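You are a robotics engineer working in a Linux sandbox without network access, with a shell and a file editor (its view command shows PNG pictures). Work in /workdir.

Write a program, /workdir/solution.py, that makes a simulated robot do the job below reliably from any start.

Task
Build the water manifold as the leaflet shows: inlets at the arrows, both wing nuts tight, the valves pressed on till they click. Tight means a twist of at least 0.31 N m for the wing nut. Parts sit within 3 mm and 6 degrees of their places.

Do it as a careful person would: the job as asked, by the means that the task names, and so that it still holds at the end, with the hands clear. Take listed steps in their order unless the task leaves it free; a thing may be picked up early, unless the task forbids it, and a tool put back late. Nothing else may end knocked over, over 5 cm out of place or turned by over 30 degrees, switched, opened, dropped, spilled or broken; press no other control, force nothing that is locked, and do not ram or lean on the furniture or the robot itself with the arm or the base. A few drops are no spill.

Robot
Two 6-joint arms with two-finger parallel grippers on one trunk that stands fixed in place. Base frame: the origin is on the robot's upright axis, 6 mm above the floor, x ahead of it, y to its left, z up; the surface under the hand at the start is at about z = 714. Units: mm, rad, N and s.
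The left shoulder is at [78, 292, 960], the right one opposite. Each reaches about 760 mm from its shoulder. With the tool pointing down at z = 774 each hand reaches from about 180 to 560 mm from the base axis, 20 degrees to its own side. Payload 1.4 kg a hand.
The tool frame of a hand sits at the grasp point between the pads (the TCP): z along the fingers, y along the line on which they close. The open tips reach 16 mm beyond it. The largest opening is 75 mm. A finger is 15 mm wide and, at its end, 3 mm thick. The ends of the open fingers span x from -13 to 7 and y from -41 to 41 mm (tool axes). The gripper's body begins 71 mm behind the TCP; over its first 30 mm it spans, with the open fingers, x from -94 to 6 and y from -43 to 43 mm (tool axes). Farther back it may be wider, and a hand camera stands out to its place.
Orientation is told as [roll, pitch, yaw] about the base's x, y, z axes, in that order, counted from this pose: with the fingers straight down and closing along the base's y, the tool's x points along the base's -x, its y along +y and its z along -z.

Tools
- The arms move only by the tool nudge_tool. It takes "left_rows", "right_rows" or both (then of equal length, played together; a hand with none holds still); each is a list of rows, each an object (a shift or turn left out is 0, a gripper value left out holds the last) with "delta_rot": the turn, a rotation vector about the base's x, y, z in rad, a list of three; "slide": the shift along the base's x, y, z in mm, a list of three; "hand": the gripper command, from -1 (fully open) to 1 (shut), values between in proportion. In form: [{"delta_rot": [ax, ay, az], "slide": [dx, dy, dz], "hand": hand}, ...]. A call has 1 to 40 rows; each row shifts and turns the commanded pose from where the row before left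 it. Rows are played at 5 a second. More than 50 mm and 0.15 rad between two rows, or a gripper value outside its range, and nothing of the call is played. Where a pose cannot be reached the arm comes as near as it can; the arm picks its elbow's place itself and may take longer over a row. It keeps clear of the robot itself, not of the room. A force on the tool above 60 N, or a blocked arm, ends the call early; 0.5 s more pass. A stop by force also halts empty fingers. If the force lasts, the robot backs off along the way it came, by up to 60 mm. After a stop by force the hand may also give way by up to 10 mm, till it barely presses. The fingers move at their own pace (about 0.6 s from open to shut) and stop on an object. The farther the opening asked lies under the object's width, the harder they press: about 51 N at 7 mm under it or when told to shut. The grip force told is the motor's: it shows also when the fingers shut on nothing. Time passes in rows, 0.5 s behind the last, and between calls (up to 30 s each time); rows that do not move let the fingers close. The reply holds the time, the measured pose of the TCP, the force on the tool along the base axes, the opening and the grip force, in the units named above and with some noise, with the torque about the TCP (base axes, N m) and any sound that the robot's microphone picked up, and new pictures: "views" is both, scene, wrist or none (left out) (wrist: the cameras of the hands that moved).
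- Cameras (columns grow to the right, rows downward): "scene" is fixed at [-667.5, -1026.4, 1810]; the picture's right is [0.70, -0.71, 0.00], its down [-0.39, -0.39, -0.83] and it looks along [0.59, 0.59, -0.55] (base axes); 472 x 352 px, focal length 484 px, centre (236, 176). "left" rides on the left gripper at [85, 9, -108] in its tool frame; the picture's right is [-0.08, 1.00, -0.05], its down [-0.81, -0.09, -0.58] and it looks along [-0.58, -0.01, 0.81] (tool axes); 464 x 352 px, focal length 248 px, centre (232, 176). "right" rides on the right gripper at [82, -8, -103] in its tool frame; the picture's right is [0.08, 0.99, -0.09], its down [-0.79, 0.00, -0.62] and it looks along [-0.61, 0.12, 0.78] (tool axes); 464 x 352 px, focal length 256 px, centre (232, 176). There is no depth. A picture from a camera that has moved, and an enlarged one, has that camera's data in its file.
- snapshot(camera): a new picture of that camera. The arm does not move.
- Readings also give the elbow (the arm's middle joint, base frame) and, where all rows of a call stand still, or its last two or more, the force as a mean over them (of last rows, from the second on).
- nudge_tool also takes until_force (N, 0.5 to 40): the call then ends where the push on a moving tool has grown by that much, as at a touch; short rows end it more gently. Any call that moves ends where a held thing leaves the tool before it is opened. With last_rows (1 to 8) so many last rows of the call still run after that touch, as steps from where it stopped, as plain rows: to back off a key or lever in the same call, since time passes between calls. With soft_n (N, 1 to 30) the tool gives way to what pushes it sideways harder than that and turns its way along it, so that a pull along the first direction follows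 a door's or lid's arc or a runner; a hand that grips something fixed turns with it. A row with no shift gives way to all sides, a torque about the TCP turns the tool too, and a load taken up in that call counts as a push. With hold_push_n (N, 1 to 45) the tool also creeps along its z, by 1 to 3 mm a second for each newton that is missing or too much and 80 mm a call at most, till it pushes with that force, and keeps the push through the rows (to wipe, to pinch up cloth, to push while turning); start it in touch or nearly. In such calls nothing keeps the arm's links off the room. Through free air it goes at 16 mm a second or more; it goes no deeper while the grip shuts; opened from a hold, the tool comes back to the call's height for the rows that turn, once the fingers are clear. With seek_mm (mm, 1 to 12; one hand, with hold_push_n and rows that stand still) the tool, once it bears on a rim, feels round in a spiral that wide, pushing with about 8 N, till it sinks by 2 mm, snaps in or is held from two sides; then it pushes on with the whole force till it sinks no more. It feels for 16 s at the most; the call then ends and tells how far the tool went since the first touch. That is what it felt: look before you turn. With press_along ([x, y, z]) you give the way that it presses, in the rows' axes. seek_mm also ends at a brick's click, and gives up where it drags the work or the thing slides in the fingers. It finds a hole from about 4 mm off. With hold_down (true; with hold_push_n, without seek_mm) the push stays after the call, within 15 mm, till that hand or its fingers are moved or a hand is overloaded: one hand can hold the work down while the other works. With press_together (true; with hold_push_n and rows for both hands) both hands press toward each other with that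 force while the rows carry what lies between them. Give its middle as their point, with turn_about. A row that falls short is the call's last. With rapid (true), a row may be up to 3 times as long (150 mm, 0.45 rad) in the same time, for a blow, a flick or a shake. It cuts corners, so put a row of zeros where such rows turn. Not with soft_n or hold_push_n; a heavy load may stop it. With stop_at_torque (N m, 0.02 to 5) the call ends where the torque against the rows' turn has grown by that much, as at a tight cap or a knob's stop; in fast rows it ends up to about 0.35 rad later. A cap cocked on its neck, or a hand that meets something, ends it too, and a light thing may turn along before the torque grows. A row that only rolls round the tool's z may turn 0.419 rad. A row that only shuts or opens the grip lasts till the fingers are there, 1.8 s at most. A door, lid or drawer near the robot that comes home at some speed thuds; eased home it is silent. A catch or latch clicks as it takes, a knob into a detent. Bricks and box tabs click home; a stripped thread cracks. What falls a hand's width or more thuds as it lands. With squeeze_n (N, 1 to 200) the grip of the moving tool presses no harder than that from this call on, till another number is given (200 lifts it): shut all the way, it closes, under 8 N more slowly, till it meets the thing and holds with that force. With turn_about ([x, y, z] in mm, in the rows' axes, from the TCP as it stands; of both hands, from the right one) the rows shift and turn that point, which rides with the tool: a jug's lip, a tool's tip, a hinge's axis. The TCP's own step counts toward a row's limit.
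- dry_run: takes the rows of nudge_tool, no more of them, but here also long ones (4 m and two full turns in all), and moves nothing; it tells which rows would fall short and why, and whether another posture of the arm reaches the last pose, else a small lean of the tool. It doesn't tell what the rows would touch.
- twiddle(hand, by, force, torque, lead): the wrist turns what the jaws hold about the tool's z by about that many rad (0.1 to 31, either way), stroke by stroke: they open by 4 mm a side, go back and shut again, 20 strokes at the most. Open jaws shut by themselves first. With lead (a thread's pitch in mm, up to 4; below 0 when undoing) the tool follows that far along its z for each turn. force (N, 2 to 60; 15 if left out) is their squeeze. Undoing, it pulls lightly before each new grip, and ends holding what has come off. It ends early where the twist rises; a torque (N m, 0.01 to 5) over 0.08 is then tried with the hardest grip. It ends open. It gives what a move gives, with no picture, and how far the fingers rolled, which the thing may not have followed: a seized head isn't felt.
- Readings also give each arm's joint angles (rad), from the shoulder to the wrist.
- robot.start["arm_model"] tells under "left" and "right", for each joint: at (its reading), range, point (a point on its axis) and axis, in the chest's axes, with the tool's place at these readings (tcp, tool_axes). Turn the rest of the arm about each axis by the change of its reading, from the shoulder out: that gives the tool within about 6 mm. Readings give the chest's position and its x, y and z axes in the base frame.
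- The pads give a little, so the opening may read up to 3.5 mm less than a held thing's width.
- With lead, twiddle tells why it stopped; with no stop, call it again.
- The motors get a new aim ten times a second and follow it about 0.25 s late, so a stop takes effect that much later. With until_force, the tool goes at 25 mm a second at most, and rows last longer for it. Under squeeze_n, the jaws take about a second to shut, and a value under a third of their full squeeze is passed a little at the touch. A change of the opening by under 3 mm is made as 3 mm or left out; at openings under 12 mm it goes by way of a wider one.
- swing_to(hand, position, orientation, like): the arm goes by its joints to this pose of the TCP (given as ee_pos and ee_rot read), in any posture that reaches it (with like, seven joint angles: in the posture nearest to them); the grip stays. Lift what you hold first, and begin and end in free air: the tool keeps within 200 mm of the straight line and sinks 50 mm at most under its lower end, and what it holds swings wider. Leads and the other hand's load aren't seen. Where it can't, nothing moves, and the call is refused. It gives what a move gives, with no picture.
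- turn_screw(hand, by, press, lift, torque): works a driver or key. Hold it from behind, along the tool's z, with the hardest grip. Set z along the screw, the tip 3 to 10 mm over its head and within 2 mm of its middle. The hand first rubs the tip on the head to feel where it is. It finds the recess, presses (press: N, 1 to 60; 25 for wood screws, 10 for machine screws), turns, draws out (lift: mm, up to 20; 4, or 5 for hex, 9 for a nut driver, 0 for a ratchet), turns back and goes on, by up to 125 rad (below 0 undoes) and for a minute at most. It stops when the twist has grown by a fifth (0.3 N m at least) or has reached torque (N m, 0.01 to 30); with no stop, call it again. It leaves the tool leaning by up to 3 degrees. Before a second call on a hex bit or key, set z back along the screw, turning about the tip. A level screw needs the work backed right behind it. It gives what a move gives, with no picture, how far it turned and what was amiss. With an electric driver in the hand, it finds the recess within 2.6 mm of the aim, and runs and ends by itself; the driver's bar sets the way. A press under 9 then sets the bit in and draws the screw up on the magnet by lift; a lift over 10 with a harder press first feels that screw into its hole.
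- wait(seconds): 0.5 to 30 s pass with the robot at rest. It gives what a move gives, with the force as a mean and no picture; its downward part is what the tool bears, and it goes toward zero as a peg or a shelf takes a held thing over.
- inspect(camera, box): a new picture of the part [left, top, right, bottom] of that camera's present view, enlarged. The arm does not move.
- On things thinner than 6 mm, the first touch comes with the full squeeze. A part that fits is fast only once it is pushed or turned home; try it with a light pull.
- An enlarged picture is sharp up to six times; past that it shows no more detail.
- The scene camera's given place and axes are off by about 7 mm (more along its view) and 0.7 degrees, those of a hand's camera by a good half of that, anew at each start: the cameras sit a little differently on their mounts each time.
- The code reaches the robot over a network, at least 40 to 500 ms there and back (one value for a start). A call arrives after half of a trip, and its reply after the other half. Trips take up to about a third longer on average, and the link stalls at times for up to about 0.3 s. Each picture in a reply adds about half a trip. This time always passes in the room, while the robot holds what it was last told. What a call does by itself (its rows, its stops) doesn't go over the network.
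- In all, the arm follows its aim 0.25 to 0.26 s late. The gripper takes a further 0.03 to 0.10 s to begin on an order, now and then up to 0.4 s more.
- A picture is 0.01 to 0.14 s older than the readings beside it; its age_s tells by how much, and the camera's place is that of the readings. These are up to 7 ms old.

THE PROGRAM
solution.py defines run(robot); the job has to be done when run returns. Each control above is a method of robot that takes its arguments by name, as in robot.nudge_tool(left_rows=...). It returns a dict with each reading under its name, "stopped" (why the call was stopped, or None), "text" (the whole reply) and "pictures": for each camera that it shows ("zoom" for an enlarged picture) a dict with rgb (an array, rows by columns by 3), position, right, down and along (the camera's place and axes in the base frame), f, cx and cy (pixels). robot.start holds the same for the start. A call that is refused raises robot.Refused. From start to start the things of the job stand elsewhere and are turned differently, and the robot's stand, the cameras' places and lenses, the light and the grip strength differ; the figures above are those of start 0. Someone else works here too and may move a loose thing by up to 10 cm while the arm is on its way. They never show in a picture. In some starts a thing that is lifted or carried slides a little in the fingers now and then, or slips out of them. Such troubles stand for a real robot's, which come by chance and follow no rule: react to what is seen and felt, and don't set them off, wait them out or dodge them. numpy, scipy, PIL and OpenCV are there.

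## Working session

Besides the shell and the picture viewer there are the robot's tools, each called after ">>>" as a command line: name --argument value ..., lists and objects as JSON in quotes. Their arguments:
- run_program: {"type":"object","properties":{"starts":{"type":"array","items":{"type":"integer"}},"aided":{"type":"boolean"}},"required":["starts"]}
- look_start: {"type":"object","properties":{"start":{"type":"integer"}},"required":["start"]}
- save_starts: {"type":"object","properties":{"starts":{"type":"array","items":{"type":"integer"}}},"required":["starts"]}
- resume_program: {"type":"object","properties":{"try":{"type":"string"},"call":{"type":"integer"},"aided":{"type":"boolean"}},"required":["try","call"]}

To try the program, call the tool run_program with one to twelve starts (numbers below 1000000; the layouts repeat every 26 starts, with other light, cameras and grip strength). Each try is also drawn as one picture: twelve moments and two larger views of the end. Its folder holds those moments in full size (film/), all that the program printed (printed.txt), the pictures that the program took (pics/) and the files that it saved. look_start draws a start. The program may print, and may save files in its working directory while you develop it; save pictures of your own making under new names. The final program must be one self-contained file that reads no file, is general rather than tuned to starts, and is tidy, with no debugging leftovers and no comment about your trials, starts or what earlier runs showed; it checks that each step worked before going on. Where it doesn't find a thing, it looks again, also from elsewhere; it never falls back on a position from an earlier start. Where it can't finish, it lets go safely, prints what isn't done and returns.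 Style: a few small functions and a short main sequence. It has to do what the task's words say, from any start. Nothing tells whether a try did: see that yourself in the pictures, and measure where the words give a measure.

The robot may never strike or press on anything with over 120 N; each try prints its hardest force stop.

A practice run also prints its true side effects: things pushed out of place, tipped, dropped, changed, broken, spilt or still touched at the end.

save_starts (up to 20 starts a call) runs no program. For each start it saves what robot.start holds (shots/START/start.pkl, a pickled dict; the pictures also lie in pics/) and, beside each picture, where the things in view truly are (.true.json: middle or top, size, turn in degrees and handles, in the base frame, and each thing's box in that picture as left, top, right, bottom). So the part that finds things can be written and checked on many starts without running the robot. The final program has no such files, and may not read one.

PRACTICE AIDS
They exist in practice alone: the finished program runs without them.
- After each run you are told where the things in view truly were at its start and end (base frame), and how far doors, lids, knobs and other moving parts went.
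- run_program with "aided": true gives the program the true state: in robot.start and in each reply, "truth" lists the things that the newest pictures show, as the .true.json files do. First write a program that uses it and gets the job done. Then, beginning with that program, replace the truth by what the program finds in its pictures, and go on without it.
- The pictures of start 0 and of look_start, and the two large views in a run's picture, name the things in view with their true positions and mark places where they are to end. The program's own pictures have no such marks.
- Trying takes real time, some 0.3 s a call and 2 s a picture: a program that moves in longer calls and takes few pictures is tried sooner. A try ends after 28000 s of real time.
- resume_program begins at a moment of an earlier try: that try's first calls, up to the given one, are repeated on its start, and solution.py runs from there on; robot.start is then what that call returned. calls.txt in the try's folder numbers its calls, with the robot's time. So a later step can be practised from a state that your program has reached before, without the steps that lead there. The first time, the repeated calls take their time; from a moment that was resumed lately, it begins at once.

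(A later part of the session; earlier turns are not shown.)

```bash
cd /workdir && cat src/d_arm.py && cat dev/eng.py dev/base.py dev/vw.py
```

```text
# ---------------------------------------------------------------- the arms

DOWN = np.diag([-1.0, 1, -1])
SIDES = {"left": 1, "right": -1}
WRIST = np.array([-44.0, 0, -166])
UPPER_ARM, FOREARM, CRANK, WRIST_LINK = 264.0, 252.2, 0.2405, 74.5
LOWEST = np.array([-2.0, -1.2, 0.50, -1.46, -1.40, -1.98])
HIGHEST = np.array([2.0, 1.9, 2.90, 1.48, 1.40, 1.98])
STICTION = np.array([0.005, 0.022, 0.016, 0.016, 0.014, 0.016])


def joints_at(side, T):
    """The six joint angles that put the TCP at T (one pose or a stack of them)."""
    x, z = T[..., :3, 0], T[..., :3, 2]
    wrist = T[..., :3, 3] + T[..., :3, :3] @ WRIST - [60, 300 * SIDES[side], 960]
    ahead = unit(wrist * [1, 1, 0])
    across = np.cross(Z, ahead)
    link = np.arctan2(np.vecdot(z, ahead), z[..., 2]) % (2 * np.pi)
    out, up = np.vecdot(wrist, ahead) - 20 - WRIST_LINK * np.sin(link), wrist[..., 2] - WRIST_LINK * np.cos(link)
    bend = np.arccos(np.clip((out ** 2 + up ** 2 - UPPER_ARM ** 2 - FOREARM ** 2) / (2 * UPPER_ARM * FOREARM), -1, 1))
    shoulder = np.arctan2(out, up) - np.arctan2(FOREARM * np.sin(bend), UPPER_ARM + FOREARM * np.cos(bend))
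    pivot = unit(np.cross(across, z))
    return np.stack([np.arctan2(ahead[..., 1], ahead[..., 0]), shoulder, bend + CRANK, link - shoulder - bend - CRANK,
                     np.arcsin(np.clip(np.vecdot(z, across), -1, 1)),
                     np.arctan2(np.vecdot(x, np.cross(z, pivot)), np.vecdot(x, pivot))], -1)


def tool_at(side, q):
    """The pose of the TCP at the joint angles q."""
    ahead, across = np.array([[np.cos(q[0]), np.sin(q[0]), 0], [-np.sin(q[0]), np.cos(q[0]), 0]])
    upper, fore, link = (np.sin(a) * ahead + np.cos(a) * Z for a in (q[1], q[1] + q[2] - CRANK, q[1:4].sum()))
    wrist = [60, 300 * SIDES[side], 960] + 20 * ahead + UPPER_ARM * upper + FOREARM * fore + WRIST_LINK * link
    z, pivot = np.cos(q[4]) * link + np.sin(q[4]) * across, np.cross(across, link)
    x = np.cos(q[5]) * pivot + np.sin(q[5]) * np.cross(z, pivot)
    axes = np.c_[x, np.cross(z, x), z]
    return pose(wrist - axes @ WRIST, axes)


def leeway(q):
    """How far (rad) the joints stay inside their working range."""
    return np.minimum(q - LOWEST, HIGHEST - q).min(-1)


class Arm:
    """One arm, driven in the poses that its motors read, with the joints' friction allowed for."""

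    def __init__(self, robot, side):
        self.robot, self.side = robot, side
        self.read(robot.start)
        self.aim, self.lead = self.tool, np.array([-STICTION, STICTION])

    def read(self, reply):
        self.reply = reply
        turn = Rotation.from_euler("xyz", reply[self.side + "_ee_rot"]).as_matrix()
        self.tool = pose(reply[self.side + "_ee_pos"], turn @ DOWN)
        self.q = joints_at(self.side, self.tool)
        self.opening = reply[self.side + "_opening"]
        self.force = np.array(reply[self.side + "_contact_force"])

    def play(self, aims, hand=None, **options):
        """Send the commanded pose through aims. Tells whether all rows were played."""
        rows = []
        for aim in aims:
            step = between(self.aim, aim)
            count = int(max(np.linalg.norm(step[:3]) / 48, np.linalg.norm(step[3:]) / 0.145)) + 1
            rows += [{"slide": (step[:3] / count).tolist(), "delta_rot": (step[3:] / count).tolist()}] * count
            self.aim = aim
        if hand is not None:
            rows[0] = dict(rows[0], hand=hand)
        for first in range(0, len(rows), 40):
            self.read(self.robot.nudge_tool(**{self.side + "_rows": rows[first:first + 40]}, **options))
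            if self.reply["stopped"] or "out of reach" in self.reply["text"]:
                self.aim = self.tool
                return False
        return True

    def drive(self, path, rest=1, learn=True, **options):
        """Follow a path of joint angles, each joint commanded ahead by what it needs to get moving."""
        before, aims, way = self.q, [], np.zeros(6)
        for last, q in zip([self.q, *path], path):
            way = np.where(np.abs(q - last) > 0.0007, np.sign(q - last), way)
            command = q + np.where(way == 0, self.lead.mean(0), self.lead[(way > 0) * 1, range(6)])
            aims.append(tool_at(self.side, command))
        done = self.play(aims + aims[-1:] * rest, **options)
        if done and learn:
            for j in np.flatnonzero(way):
                own, lag = int(way[j] > 0), command[j] - self.q[j]
                self.lead[own, j] += (0.7 if abs(self.q[j] - before[j]) > 0.001 else 1.0) * (lag - self.lead[own, j])
                width = np.clip(self.lead[1, j] - self.lead[0, j], STICTION[j], 3 * STICTION[j])
                self.lead[1 - own, j] = self.lead[own, j] - way[j] * width
        return done

    def line(self, goal, pace=30, **options):
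        """Go straight to a pose, pace mm a row."""
        step = between(self.tool, goal)
        count = int(max(np.linalg.norm(step[:3]) / pace, np.linalg.norm(step[3:]) / (0.004 * pace))) + 1
        path = np.array([moved(self.tool, step * (i + 1) / count) for i in range(count)])
        return self.drive(joints_at(self.side, path), **options)

    def swing(self, goal):
        """Go to a pose along a straight line of joint angles."""
        step = joints_at(self.side, goal) - self.q
        count = int(np.abs(step / [0.07, 0.07, 0.09, 0.12, 0.12, 0.12]).max()) + 1
        return self.drive([self.q + step * (i + 1) / count for i in range(count)])

    def settle(self, goal, within=0.6, tries=6):
        """Correct the rest error until the TCP reads within so many mm (and degrees) of the goal."""
        for _ in range(tries):
            if max(gap(self.tool, goal)) < within:
                return True
            self.drive([joints_at(self.side, goal)])
        return max(gap(self.tool, goal)) < within

    def set_jaws(self, opening, **options):
        self.play([self.aim], hand=float(np.clip(1 - opening / 37.5, -1, 1)), **options)
import sys
src=''.join(open('/workdir/src/'+f).read() for f in ('a_geom.py','c_fit.py','d_arm.py'))
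exec(compile(src,'core','exec'))
from vw import *
np.set_printoptions(precision=2,suppress=True,linewidth=170)
WOOD,WHITE,BLACK,STEEL,RED,BLUE,BRASS,COPPER,VAGUE,FINGER,GREY,BORE=range(12)
TONES=np.array([(0,0,0),(.6,-.3,.6),(-.8,-.3,.6),(.0,-.3,.6),(-.4,1.2,.1),(-.3,-.9,1.5),(-.1,0,-.6),(0,.4,-.2),(0,0,0),(-.6,-.3,.6),(.1,-.3,.6),(-.9,-.3,.6)])
import os
GAM=2.0
TONE_AXES=np.array([(1/3,1/3,1/3),(1.5,-1.5,0),(-.75,-.75,1.5)])
def camera_of(p):
    U,_,Vt=np.linalg.svd(np.column_stack([p['right'],p['down'],p['along']])); return pose(p['position'],U@Vt)
def getview(run,n):
    p=load(run,n); v=View(p,camera_of(p)); v.name=p['name']; return v
def draw(view,items,s=2,others=(),gamma=0.7,r=3):
    im=cv2.resize(((view.rgb/255.)**gamma*255).astype(np.uint8),None,fx=s,fy=s,interpolation=cv2.INTER_CUBIC)
    for k,(sh,T) in enumerate(items):
        idx,px,nm,ch=outline(view,sh,T,[o for j,o in enumerate(items) if j!=k]+list(others))
        if not len(idx): continue
        off,tr=nearest_edges(view,px,nm,ch,r)
        for p,o,t in zip(px,off,tr):
            c=(0,255,0) if abs(o)<1.2 and t>0.2 else (255,0,255)
            cv2.circle(im,tuple(np.round(((p+0.5)*s-0.5)*16).astype(int)),14,c,-1,cv2.LINE_AA,4)
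    cv2.putText(im,getattr(view,'name',''),(3,12),0,0.45,(255,255,0),1)
    return im
def pfit(make,P,free,groups,others=lambda g,v:(),spacing=3,reaches=(8,5,3,2,2),verbose=True,prior=(10,.18),pw=0.3):
    """groups: list of [views,T]; fit params + poses; a view may carry .key for make(P,*key)"""
    P=dict(P); T0=[g[1] for g in groups]
    for reach in reaches:
        M={}
        for key in {getattr(v,'key',()) for g in groups for v in g[0]}:
            base=make(P,*key); sh=Shape(base,spacing); prov=[]
            for si,(m,c) in enumerate(base):
                hull=ConvexHull(c)
                for face,k in itertools.product(range(len(hull.simplices)),range(3)):
                    o=hull.neighbors[face,k]
                    if o>face and hull.equations[face,:3]@hull.equations[o,:3]<0.9999:
                        i,j=np.delete(hull.simplices[face],k); n=int(np.linalg.norm(c[j]-c[i])/spacing)+1
                        prov+=[(si,i,j,(t+.5)/n) for t in range(n)]
            offs=np.cumsum([0]+[len(c) for m,c in base]); prov=np.array(prov)
            I=(offs[prov[:,0].astype(int)]+prov[:,1]).astype(int);J=(offs[prov[:,0].astype(int)]+prov[:,2]).astype(int);F=prov[:,3:]
            def pts(P):
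                V=np.vstack([c for m,c in make(P,*key)]); return V[I]*(1-F)+V[J]*F
            p0=pts(P); M[key]=sh,p0,np.stack([(pts({**P,k:P[k]+1e-3})-p0)/1e-3 for k in free],-1)
        obs=[]
        for gi,(views,T,*_) in enumerate(groups):
            for v in views:
                sh,p0,dP=M[getattr(v,'key',())]
                idx,px,nm,ch=outline(v,sh,T,others(gi,v))
                if len(idx)<3: continue
                off,tr=nearest_edges(v,px,nm,ch,reach); obs.append((gi,v,p0[idx],dP[idx],nm,(px*nm).sum(1)+off,tr))
        dp=np.zeros(len(free)); nf=len(free); n=nf+6*len(groups); pr=np.repeat(np.array(prior,float)**-2,3)
        for scale in (reach,reach/2,reach/3,reach/3):
            H=np.diag(np.r_[np.full(nf,pw),np.tile(pr,len(groups))]); g=np.r_[np.zeros(nf),np.concatenate([pr*between(G[1],T) for G,T in zip(groups,T0)])]; E=[];TR=[]
            for gi,v,p0,dP,nm,seen,tr in obs:
                T=groups[gi][1]; e,j=edge_errors(T,v,p0+dP@dp,nm,seen)
                A=np.c_[np.einsum('ni,nik->nk',j[:,:3]@T[:3,:3],dP),j]; ix=np.r_[0:nf,nf+6*gi:nf+6*gi+6]
                w=tr/(1+(e/scale)**2)**2; H[np.ix_(ix,ix)]+=A.T*w@A; g[ix]+=A.T*w@e; E.append(e);TR.append(tr)
            d=np.linalg.solve(H,g); dp+=d[:nf]
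            for gi in range(len(groups)): groups[gi][1]=moved(groups[gi][1],d[nf+6*gi:][:6])
        for k,v in zip(free,dp): P[k]+=v
    sd=np.sqrt(np.diag(np.linalg.inv(H)))[:nf]
    E=np.concatenate(E);TR=np.concatenate(TR)
    if verbose: print(', '.join('%s=%.2f(%.2f)'%(k,P[k],s) for k,s in zip(free,sd)),'| inl %.2f med %.2f'%(np.mean((abs(E)<1.2)&(TR>.2)),np.median(abs(E[TR>.2]))))
    return P
import base
def tool_of(r,s): return pose(r[s+'_ee_pos'],base.Rof(r[s+'_ee_rot']))
def toolpose(run,n,side):
    for k in range(n,-1,-1):
        o=reply(run,k)
        if side+'_ee_pos' in o: return tool_of(o,side),o[side+'_opening']
import numpy as np, pickle, os
from scipy.spatial.transform import Rotation as Rot
np.set_printoptions(precision=2,suppress=True,linewidth=160)
R0=np.diag([-1.,1,-1])
def Rof(rpy): return Rot.from_euler('xyz',rpy).as_matrix()@R0
def rpyof(R): return Rot.from_matrix(R@R0).as_euler('xyz')
def rv(v): return Rot.from_rotvec(v).as_matrix()
def logR(R): return Rot.from_matrix(R).as_rotvec()
class Log:
    def __init__(s,robot):
        s.r=robot; s.start=robot.start; s.Refused=robot.Refused; s.n=0; s.last=robot.start
        os.makedirs('log',exist_ok=True); s.save('start',{},robot.start)
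    def save(s,name,kw,out):
        pickle.dump((name,kw,out),open('log/%04d.pkl'%s.n,'wb')); s.n+=1
    def __getattr__(s,name):
        def f(**kw):
            out=getattr(s.r,name)(**kw); s.save(name,kw,out)
            if 'left_ee_pos' in out: s.last=out
            return out
        return f
class Arm:
    def __init__(s,rb,side):
        s.rb=rb;s.side=side; s.p,s.R=s.pose()
    def pose(s):
        r=s.rb.last; return np.array(r[s.side+'_ee_pos']),Rof(r[s.side+'_ee_rot'])
    def go(s,p,R=None,step=35,ang=0.13,hand=None,**kw):
        R=s.R if R is None else R
        d=np.array(p)-s.p; w=logR(R@s.R.T)
        n=int(max(1,np.ceil(np.linalg.norm(d)/step),np.ceil(np.linalg.norm(w)/ang)))
        row=dict(slide=list(map(float,d/n)),delta_rot=list(map(float,w/n)))
        if hand is not None: row['hand']=hand
        r=s.rb.nudge_tool(**{s.side+'_rows':[row]*n},**kw)
        s.p=np.array(p,float);s.R=R
        q,Q=s.pose()
        print(s.side,'go',s.p,'err',q-s.p,np.degrees(logR(Q@R.T)),'F',r[s.side+'_contact_force'],r['stopped'])
        return r

Z=np.array([0,0,1.])
def unit(v): v=np.asarray(v,float); return v/np.linalg.norm(v)
SH={'left':np.array([60,300,960.]),'right':np.array([60,-300,960.])}
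WR=np.array([-44.,0,-166.3])
def ik(side,p,R):
    """q1 (ccw), q2, q4, q5, q6, q7 ; reach"""
    W=p+R@WR-SH[side]
    q1=np.arctan2(W[1],W[0]); u=np.array([np.cos(q1),np.sin(q1),0]); n=np.cross(Z,u)
    z=R[:,2]; s=z@n; d=unit(z-s*n)   # link j5->j6 direction
    a=np.arctan2(d@u,d[2])%(2*np.pi)
    P=W-74*d; r=P@u-20; h=P[2]; D=np.hypot(r,h)
    c=(D*D-264**2-252.3**2)/(2*264*252.3); e=np.arccos(np.clip(c,-1,1))
    q2=np.arctan2(r,h)-np.arctan2(252.3*np.sin(e),264+252.3*np.cos(e)); q4=e+0.240
    q5=a-q2-q4; q6=np.arcsin(s); ax=np.cross(n,d)  # j6 axis (= tool x at zero roll)
    q7=np.arctan2(R[:,0]@np.cross(z,ax),R[:,0]@ax)
    return np.array([q1,q2,q4,q5,q6,q7]),D
def fk(side,q):
    q1,q2,q4,q5,q6,q7=q
    u=np.array([np.cos(q1),np.sin(q1),0]); n=np.cross(Z,u)
    dr=lambda a:np.sin(a)*u+np.cos(a)*Z
    d=dr(q2+q4+q5); W=SH[side]+20*u+264*dr(q2)+252.3*dr(q2+q4-0.240)+74*d
    z=np.cos(q6)*d+np.sin(q6)*n; ax=np.cross(n,d); x=np.cos(q7)*ax+np.sin(q7)*np.cross(z,ax)
    R=np.column_stack([x,np.cross(z,x),z]); return W-R@WR,R
def proj(pic,P):
    d=np.asarray(P,float)-pic['position']; z=d@pic['along']
    return np.stack([pic['cx']+pic['f']*(d@pic['right'])/z,pic['cy']+pic['f']*(d@pic['down'])/z],-1)
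def zoom(rb,cam,uv,k):
    w,h=464/k,352/k
    x=float(np.clip(uv[0]-w/2,0,464-w)); y=float(np.clip(uv[1]-h/2,0,352-h))
    return rb.inspect(camera=cam,box=[x,y,x+w,y+h])['pictures']['zoom']
import json,cv2,numpy as np,pickle,glob
from PIL import Image
def loadpic(run,n):
    f=glob.glob(f'/workdir/runs/{run}*/pics/{n:03d}_*.png')[0]
    d=json.load(open(f[:-4]+'.json')); d={k:(np.array(v) if isinstance(v,list) else v) for k,v in d.items()}
    d['rgb']=np.array(Image.open(f).convert('RGB')); d['name']=f.split('/')[-1][:-4]; return d
def grid(pic,s=3,step=20,gamma=0.6):
    im=cv2.resize(((pic['rgb']/255.)**gamma*255).astype(np.uint8),None,fx=s,fy=s,interpolation=cv2.INTER_CUBIC)
    for x in range(0,464,step):
        cv2.putText(im,str(x),(x*s,10),0,0.35,(0,255,0),1)
        for y in range(0,352,step): cv2.drawMarker(im,(x*s,y*s),(0,255,0),0,5)
    for y in range(0,352,step): cv2.putText(im,str(y),(0,y*s+4),0,0.35,(0,255,0),1)
    return im
def save(ims,out='/workdir/pics/m.png',cols=2):
    ims=list(ims); h=max(i.shape[0] for i in ims); w=max(i.shape[1] for i in ims)
    rows=(len(ims)+cols-1)//cols; M=np.zeros((rows*h,min(cols,len(ims))*w,3),np.uint8)
    for k,i in enumerate(ims): M[k//cols*h:k//cols*h+i.shape[0],k%cols*w:k%cols*w+i.shape[1]]=i
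    Image.fromarray(M).save(out)
def reply(run,n):
    return pickle.load(open(glob.glob(f'/workdir/runs/{run}*/log/{n:04d}.pkl')[0],'rb'))[2]
def load(run,n,cam=None):
    ps=reply(run,n)['pictures']; k=cam or list(ps)[0]; d=dict(ps[k]); d['name']='%03d_%s'%(n,k); return d
def gam(p,s=1,g=.7):
    im=cv2.resize(((p['rgb']/255.)**g*255).astype(np.uint8),None,fx=s,fy=s,interpolation=cv2.INTER_CUBIC)
    cv2.putText(im,p.get('name',''),(3,12),0,0.45,(255,255,0),1); return im
```

```bash
cd /workdir && cat dev/m_board.py dev/m_finger.py dev/m_parts.py dev/m_small.py; cat dev/an14.py
```

```text
from eng import *
import m_finger
PF=dict(xa=6,xb=-5.6,t0=2.7,z1=-12,xb1=-27,t1=7.8,z2=-45,xb2=-60,t2=22,g0=.25,g1=.4,g2=.4,xa2=5.6,c=1.0)
PB=dict(t=16,lo=86.1,li=70,ly=75.2,sx=78.1,sy=138.1,sr=4.1,ax=42,aw=11.2,at=127,ab=147.2,ty=95.2,tb=48,tt=69.8,tr=3.05,bw=12,bx=68,fl=26.8,mx=30.5,px=53.9,pz=47.6,ez=56.6,ei=8.55,ex=57.1,ch=3,wx=89.8,wy=149.6)
def board(p):
    t=p['t']; S=[(WOOD,box(both(130),both(360),(-.1,0))),(WHITE,box(both(p['wx']),both(p['wy']),(t-1,t))),(VAGUE,box(both(p['wx']-.2),both(p['wy']-.2),(0,t-1)))]
    for s,col in((-1,BLUE),(1,RED)):
        S.append((col,box((s*p['li'],s*p['lo']),both(p['ly']),(t-1,t+.05))))
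        S.append((col,np.array([(x,y,z) for x,y in((s*p['ax'],p['at']),(s*p['ax']-p['aw'],p['ab']),(s*p['ax']+p['aw'],p['ab'])) for z in(t-1,t+.05)])))
        y=s*p['ty']; w=(y-p['bw'],y+p['bw'])
        S.append((BLACK,box(both(p['bx']),w,(t,p['fl']))))
        c=p['ch']
        S.append((BLACK,np.vstack([box(both(p['mx']),w,(t,p['tb']-c)),box(both(p['mx']-c),(w[0]+c,w[1]-c),(p['tb'],))])))
        S.append((GREY,lathe([(p['tr'],p['tb']-1),(p['tr'],p['tt']-.6),(p['tr']-.6,p['tt'])],0,y,16)))
        for u in(-1,1):
            S.append((GREY,lathe([(p['sr'],t-1),(p['sr'],t+.3)],u*p['sx'],s*p['sy'],8)))
            S.append((BLACK,box((u*p['px'],u*p['bx']),w,(t,p['pz']))))
            for k in(-1,1): S.append((BLACK,box((u*p['ex'],u*p['bx']),(y+k*p['ei'],y+k*p['bw']),(p['pz']-1,p['ez']))))
            pass
    return S
def fingers(tool,o=75):
    out=[]
    for s in(-1,1):
        out.append((VAGUE,np.vstack([box((-17,11),(s*(o/2-5),s*(o/2+9)),(21,)),box((-70,14),(s*(o/2-5),s*(o/2+34)),(-70,))])))
    out.append((VAGUE,box((-96,12),(-70,70),(-64,-100))))
    return Shape(out,50),tool
if __name__=='__main__':
    sets=[('right',9,10,11,12),('right',14,15,16,17),('right',19,20,21,22),('right',3,),('left',45,46,47,48),('right',24,25)]
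    G=[];O=[]
    for s,(_,T) in zip(sets,pickle.load(open('boardT.pkl','rb'))):
        G.append([[getview('006',n) for n in s[1:]],T]);O.append([fingers(toolpose('006',s[1],s[0])[0])])
    for run,side,n,q,tr,tt,T,B0,p in pickle.load(open('cal.pkl','rb'))[::2]:
        G.append([[View(p,camera_of(p))],T]); O.append([fingers(tr)])
    for g in G: g[1]=g[1]@pose((0,0,-3.7))
    free=[k for k in PB if k not in('ch',)]
    P=pfit(board,PB,free,G,lambda g,v:O[g],reaches=(4,3,2,2))
    free=[k for k in free if k not in('t','ty','ax','sx','sy')]
    pfit(board,P,free,G[:6],lambda g,v:O[g],reaches=(3,2,2))
    pfit(board,P,free,G[6:],lambda g,v:O[6+g],reaches=(3,2,2))
    sh=Shape(board(P),3)
    save([draw(G[i][0][k],[(sh,G[i][1])],1.3,O[i]) for i,k in((0,0),(1,2),(2,1),(9,0),(20,0),(40,0))],cols=3)
    pickle.dump((P,[T for v,T in G]),open('board2.pkl','wb'))
from eng import *
PF=dict(xa=6,xb=-8,t0=2.5,z1=-6,xb1=-27,t1=6,z2=-45,xb2=-62,t2=20,g0=0,g1=0,g2=0.4,xa2=6,c=1.0)
def finger(p,o=75):
    S=[]
    for s in(-1,1):
        sec=lambda xa,xb,g,t,z:box((xb,xa),(s*(o/2+g),s*(o/2+t)),(z,))
        a=sec(p['xa']-p['c'],p['xb'],p['g0'],p['t0'],16); a2=sec(p['xa'],p['xb']-1,p['g0'],p['t0']+.3,14.5)
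        b=sec(p['xa'],p['xb1'],p['g1'],p['t1'],p['z1']); c=sec(p['xa2'],p['xb2'],p['g2'],p['t2'],p['z2'])
        S+=[(FINGER,np.vstack([a,a2,b])),(FINGER,np.vstack([b,c]))]
    return S
def rest():
    return Shape([(VAGUE,box((-96,10),(-75,75),(-43,-100)))],50)
if __name__=='__main__':
    G=[];R=rest()
    for s,ns in(('right',(26,27,28,31,32,33,36,37,38)),('left',(62,63,64,67,68,69,72,73,74))):
        vs=[]
        for n in ns:
            p=load('010',n); T,o=toolpose('010',n,s); v=View(p,inv(T)@camera_of(p)); v.key=(round(o*2)/2,); v.name=p['name']; vs.append(v)
        T,_=slide(vs[0],Shape(finger(PF),2),np.eye(4),20,[(R,np.eye(4))]); G.append([vs,fit(vs[:1],Shape(finger(PF),2),T,[(R,T)],(4,.005))[0]])
    P=PF
    for r in((12,10,8,5,3,2),(3,2,2)):
        P=pfit(finger,P,['xb','t0','z1','xb1','t1','xb2','t2','g0','g1','xa2'],G,lambda g,v:[(R,G[g][1])],1.5,r,prior=(10,.002))
        print([between(np.eye(4),g[1])*[1,1,1,57,57,57] for g in G])
    save([draw(v,[(Shape(finger(P,*v.key),1.5),G[g][1])],1.3,[(R,G[g][1])]) for g,i in((0,0),(0,1),(0,7),(0,4),(1,2),(1,7)) for v in[G[g][0][i]]],cols=3)
    D=[];Q=[];sh=Shape(finger(P),2)
    for st in range(0,30):
        r=pickle.load(open(f'/workdir/shots/{st}/start.pkl','rb'))
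        for s in SIDES:
            p=r['pictures'][s]; v=View(p,inv(tool_of(r,s))@camera_of(p))
            T,_=slide(v,sh,np.eye(4),20,[(R,np.eye(4))]); T,q,_=fit([v],sh,T,[(R,T)],(6,.005),(8,5,3,2)); Q.append(q); D.append(between(np.eye(4),T)*[1,1,1,57,57,57])
    D=np.array(D);Q=np.array(Q); print(np.sort(Q)[:10]); D=D[Q>.6]; print(D.mean(0),np.median(D,0),D.std(0)); print(D[:,:3].min(0),D[:,:3].max(0))
from m_board import *
def along_x(c): return c[:,[2,0,1]]
def octo(xs,w,z0,z1,c): return np.vstack([box(xs,both(w),(z0+c,z1-c)),box(xs,both(w-c),(z0,z1))])
PR=dict(L=82,w=15,h=30,c=2,nl=112,nw=11,n0=4,n1=26,nc=1.5,b=18,s=45,br=12,bh=32,sr=6,sh=47,sc=1.2,hr=3.5,hx=119,hw=11,rx=116,rr=13,tx=132,tr=10.5)
def bar(p,col=BLUE):
    S=[(col,octo(both(p['b']),p['w']+.05,-.05,p['h']+.05,p['c']))]
    for s in(-1,1):
        S.append((BRASS,np.vstack([octo((s*p['b'],s*(p['L']-p['c'])),p['w'],0,p['h'],p['c']),box((s*p['L'],),both(p['w']-p['c']),(p['c'],p['h']-p['c']))])))
        S.append((BRASS,octo((s*p['L'],s*p['nl']),p['nw'],p['n0'],p['n1'],p['nc'])))
        S.append((BRASS,lathe([(p['br'],p['h']),(p['br'],p['bh'])],s*p['s'])))
        S.append((COPPER,lathe([(p['sr'],p['bh']),(p['sr'],p['sh']-p['sc']),(p['sr']-p['sc'],p['sh'])],s*p['s'])))
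        S.append((BORE,lathe([(p['hr'],p['sh']-1),(p['hr'],p['sh']+.05)],s*p['s'])))
    z=(p['n0']+p['n1'])/2
    S.append((BRASS,along_x(lathe([(p['hw'],-p['nl']),(p['hw'],-p['hx'])],0,z,6))))
    S.append((col,along_x(lathe([(p['rr'],p['nl']),(p['rr'],p['rx'])],0,z))))
    S.append((BRASS,along_x(lathe([(p['tr'],p['rx']),(p['tr'],p['tx'])],0,z))))
    return S
B0=pose((409,-32,729),Z*rad(2))
def regboard(run,n,side,B=B0):
    v=getview(run,n); o=[fingers(*toolpose(run,n,side))]; sh=Shape(board(PB),4)
    T,_=slide(v,sh,B,30,o); T,q,_=fit([v],sh,T,o,(30,.1),(10,8,5,3,2)); return T,q,o
if __name__=='__main__':
    G=[];O=[]
    for run,ns in(('010',range(3,9)),('010',range(10,16)),('010',range(17,23)),('006',range(24,30)),('006',range(19,20))):
        T,q,o=regboard(run,ns[0],'right'); vs=[getview(run,n) for n in ns]; sh=Shape(bar(PR),2)
        Tb=T@pose((-6,-205,0)); Tb,_=slide(vs[0],sh,Tb,12,o); Tb,qb,_=fit(vs[:1],sh,Tb,o,(3,.01),(5,3,2)); print(q,qb,between(np.eye(4),inv(T)@Tb))
        G.append([vs,Tb,T]);O.append(o)
    P=pfit(bar,PR,[k for k in PR if k not in('w','h')],G,lambda g,v:O[g],1.5,(12,10,8,6,4,3,2))
    for g in G: print(between(np.eye(4),inv(g[2])@g[1])*[1,1,1,57,57,57])
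    sh=Shape(bar(P),1.5)
    save([draw(G[i][0][k],[(sh,G[i][1])],1.3,O[i]) for i,k in((0,1),(0,4),(1,1),(1,2),(2,1),(3,1))],cols=3)
from m_parts import *
PN=dict(hr=7.5,hh=9,br=3.1,t=1.5,r0=6,z0=9.2,r1=10.7,z1=19,r2=16,z2=19,r3=18,z3=12.3,r4=14.8,z4=5.2,r5=6,z5=1)
def nut(p):
    S=[(STEEL,lathe([(p['hr'],0),(p['hr'],p['hh'])])),(BORE,lathe([(p['br'],-.05),(p['br'],p['hh']+.05)]))]
    for s in(-1,1): S.append((STEEL,np.array([(s*p['r%d'%i],y,p['z%d'%i]) for i in range(6) for y in both(p['t'])])))
    return S
PV=dict(r=11,cz=40,cr=12,H=54,cc=1,dr=6.4,br=6.2,sr=3.5,sz=28,h0=16.5,h1=22,hw=5,ha=17.2,hb=42.9,hc=1.3,bc=.6)
def valve(p,col=BLUE):
    c=p['hc']
    return [(BRASS,lathe([(p['r']-p['bc'],0),(p['r'],p['bc']),(p['r'],p['cz'])])),(col,lathe([(p['cr'],p['cz']),(p['cr'],p['H']-p['cc']),(p['cr']-p['cc'],p['H'])])),
      (BORE,lathe([(p['dr'],p['H']-1),(p['dr'],p['H']+.05)])),(BORE,lathe([(p['br'],-.05),(p['br'],1)])),
      (BRASS,along_x(lathe([(p['sr'],5),(p['sr'],p['h0'])],0,p['sz'],12))),
      (col,np.vstack([box((p['h0'],p['h1']),both(p['hw']-c),(p['ha']+c,p['hb']-c)),box((p['h0']+c,p['h1']-c),both(p['hw']),(p['ha']+c,p['hb']-c)),box((p['h0']+c,p['h1']-c),both(p['hw']-c),(p['ha'],p['hb']))]))]
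PS=dict(l=68,w=8,h=10,r=3.5)
def strap(p): return [(STEEL,box(both(p['l']),both(p['w']),(0,p['h']))),(WOOD,lathe([(p['r'],p['h']-1),(p['r'],p['h']+.05)]))]
def hunt(v,sh,c,mid,stances,o,reach=12,step=3):
    H=[]
    for S in stances:
        for yaw in range(0,360,6):
            T=pose(c)@spin(Z,yaw)@S@pose(-np.array(mid)); H.append(slide(v,sh,T,reach,o,step))
    H.sort(key=lambda h:-h[1]); R=[fit([v],sh,T,o,(5,.3),(10,6,4,2))[:2] for T,s in H[:12]]; R.sort(key=lambda h:-(h[1]-.4)*len(outline(v,sh,h[0],o)[0])); return R[0]
def centre(v,px,z):
    e=v.camera[:3,3]; d=v.rays(px); return e+d*(z-e[2])/d[2]
if __name__=='__main__':
    G=[];sh=Shape(nut(PN),1)
    for n,px in((33,(225,130)),(36,(220,145)),(39,(232,150)),(57,(232,165))):
        v=getview('006',n); T,q=hunt(v,sh,centre(v,px,736),(0,0,9.5),[spin(X,90)@spin(Z,a) for a in(-18,0,18)],[],24,4); print(q,T[:3,3],T[2,:3]); G.append([[v],T])
    P=pfit(nut,PN,[k for k in PN if k not in('r3','r5','t','z2')],G,spacing=.7,reaches=(6,4,3,2)); sh=Shape(nut(P),.7)
    for g in G: print(g[1][:3,3],g[1][2,:3])
    ims=[draw(g[0][0],[(sh,g[1])],1) for g in G]
    G=[];O=[]
    for n,px,z,col,side,st in((42,(222,180),724,BLUE,'right',0),(51,(290,175),724,RED,'left',0),(52,(215,225),739,RED,'left',0),(29,(232,180),756,BLUE,'right',1)):
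        v=getview('006',n); v.key=(col,); sh=Shape(valve(PV,col),1.5); o=[fingers(*toolpose('006',n,side))]
        T,q=hunt(v,sh,centre(v,px,z),(0,0,27),[np.eye(4)] if st else [spin(Y,-88)@spin(Z,a) for a in(-105,105)],o,42,3); print(q,T[:3,3],T[2,:3]); G.append([[v],T]); O.append(o)
    P=pfit(valve,PV,[k for k in PV if k not in('H',)],G,lambda g,v:O[g],spacing=1,reaches=(10,8,6,4,3,2))
    for g in G: print(g[1][:3,3],g[1][2,:3])
    ims+=[draw(g[0][0],[(Shape(valve(P,*g[0][0].key),1),g[1])],1,o) for g,o in zip(G,O)]
    save(ims,cols=4)
from eng import *
import os
D=[o for o in pickle.load(open('cal2.pkl','rb')) if o['q']>.8]
keys=sorted({(o['run'],o['side']) for o in D}); runs=sorted({k[0] for k in keys})
if not os.path.exists('hist.pkl'):
    H={}
    for run in runs:
        fs=sorted(glob.glob(f'../runs/{run}/log/*.pkl')); R=[pickle.load(open(f,'rb'))[2] for f in fs]
        for s in SIDES: H[run,s]=np.array([joints_at(s,tool_of(r,s)) for r in R])
    pickle.dump(H,open('hist.pkl','wb'))
H=pickle.load(open('hist.pkl','rb'))
def play(h,w):
    s=np.zeros(6)
    for d in np.diff(h,axis=0): s=np.clip(s-d,-w,w)
    return s/w
def levers(side,q):
    T=tool_at(side,q); ahead=np.array([np.cos(q[0]),np.sin(q[0]),0]); across=np.cross(Z,ahead)
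    a=[q[1],q[1]+q[2]-CRANK,q[1:4].sum()]; link=np.sin(a[2])*ahead+np.cos(a[2])*Z; pivot=np.cross(across,link)
    z,x=T[:3,2],T[:3,0]; tq=lambda ax,v:np.cross(v,-Z)@ax
    return np.sin(a),tq(across,z),tq(pivot,z),tq(z,x)
for key in keys:
    d=[o for o in D if (o['run'],o['side'])==key]; F=pose(np.median([o['F'][:3,3] for o in d],0))
    for o in d: o['true']=o['B0']@inv(o['T'])@o['tool']@F; o['qr']=joints_at(o['side'],o['tool'])
WR=150
def solve(feat,w=.003,show=False,base=False):
    nf=len(feat(D[0],w)); n=nf+48+48+24+48; x=np.zeros(n)
    pr=np.r_[np.full(nf,100.),np.full(48,40.),np.tile([.5,.5,.5,5,5,5],8),np.tile([1,1,1,.1,.1,6],4),np.tile([10,10,10,.01,.01,.01] if base else [.01]*6,8)]
    for it in range(3):
        A=[];E=[]
        for o in D:
            i=keys.index((o['run'],o['side'])); M=np.zeros((6,n)); M[:,nf+6*i:nf+6*i+6]=np.eye(6)
            for k,(j,v) in enumerate(feat(o,w)): M[j,k]=v
            q=o['qr']+M@x/1000; T=tool_at(o['side'],q)
            J=np.array([between(T,tool_at(o['side'],q+1e-3*e)) for e in np.eye(6)]).T; a=J@M
            S=np.diag([1,1,1,.001,.001,.001]); RR=np.kron(np.eye(2),T[:3,:3])@S
            a[:,nf+48+6*i:][:,:6]=RR; r=runs.index(o['run'])
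            lever=np.eye(6); lever[:3,3:]=-np.cross(np.eye(3),T[:3,3]-o['B0'][:3,3]); a[:,nf+96+6*r:][:,:6]=-lever@S
            a[:,nf+120+6*i:][:,:6]=S
            e=between(T,o['true'])+J@M@x; W=np.array([1,1,1,300,300,300.])[:,None]/.5
            L=np.eye(6); L[:3,3:]=-np.cross(np.eye(3),o['B0'][:3,3]+(0,0,30)-T[:3,3]).T*-1; L[:3,3:]=np.array([np.cross(ax,o['B0'][:3,3]+(0,0,30)-T[:3,3]) for ax in np.eye(3)]).T
            W=np.diag([1,1,1,WR,WR,WR])@L/.5
            A.append(W@a);E.append(W@e)
        A=np.vstack(A);E=np.concatenate(E); x=np.linalg.solve(A.T@A+np.diag(pr**-2.),A.T@E)
    e=(E-A@x).reshape(-1,6)*.5
    print('rms',np.sqrt((e**2).mean(0))/[1,1,1,WR/57.3,WR/57.3,WR/57.3],'k',x[:nf].round(1))
    if show: print(x[nf:nf+48].reshape(8,6).round(0));print(x[nf+48:nf+96].reshape(8,6).round(1)); print(x[nf+96:nf+120].reshape(4,6).round(1)); print(x[nf+120:].reshape(8,6)[:,:3].round(1))
    return e
def sag(o):
    s,p,r,w=levers(o['side'],o['qr']); return [(1,s[0]),(1,s[1]),(1,p),(2,s[1]),(2,p),(3,p),(4,r),(5,w)]
def bl(o,w): return list(enumerate(play(H[o['run'],o['side']][:o['n']+1],np.full(6,w))))

solve(lambda o,w:sag(o))
solve(lambda o,w:sag(o)+bl(o,w),.003)
solve(lambda o,w:sag(o)+bl(o,w),.002,base=True)
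solve(lambda o,w:sag(o)+bl(o,w),.003,True,True)
```

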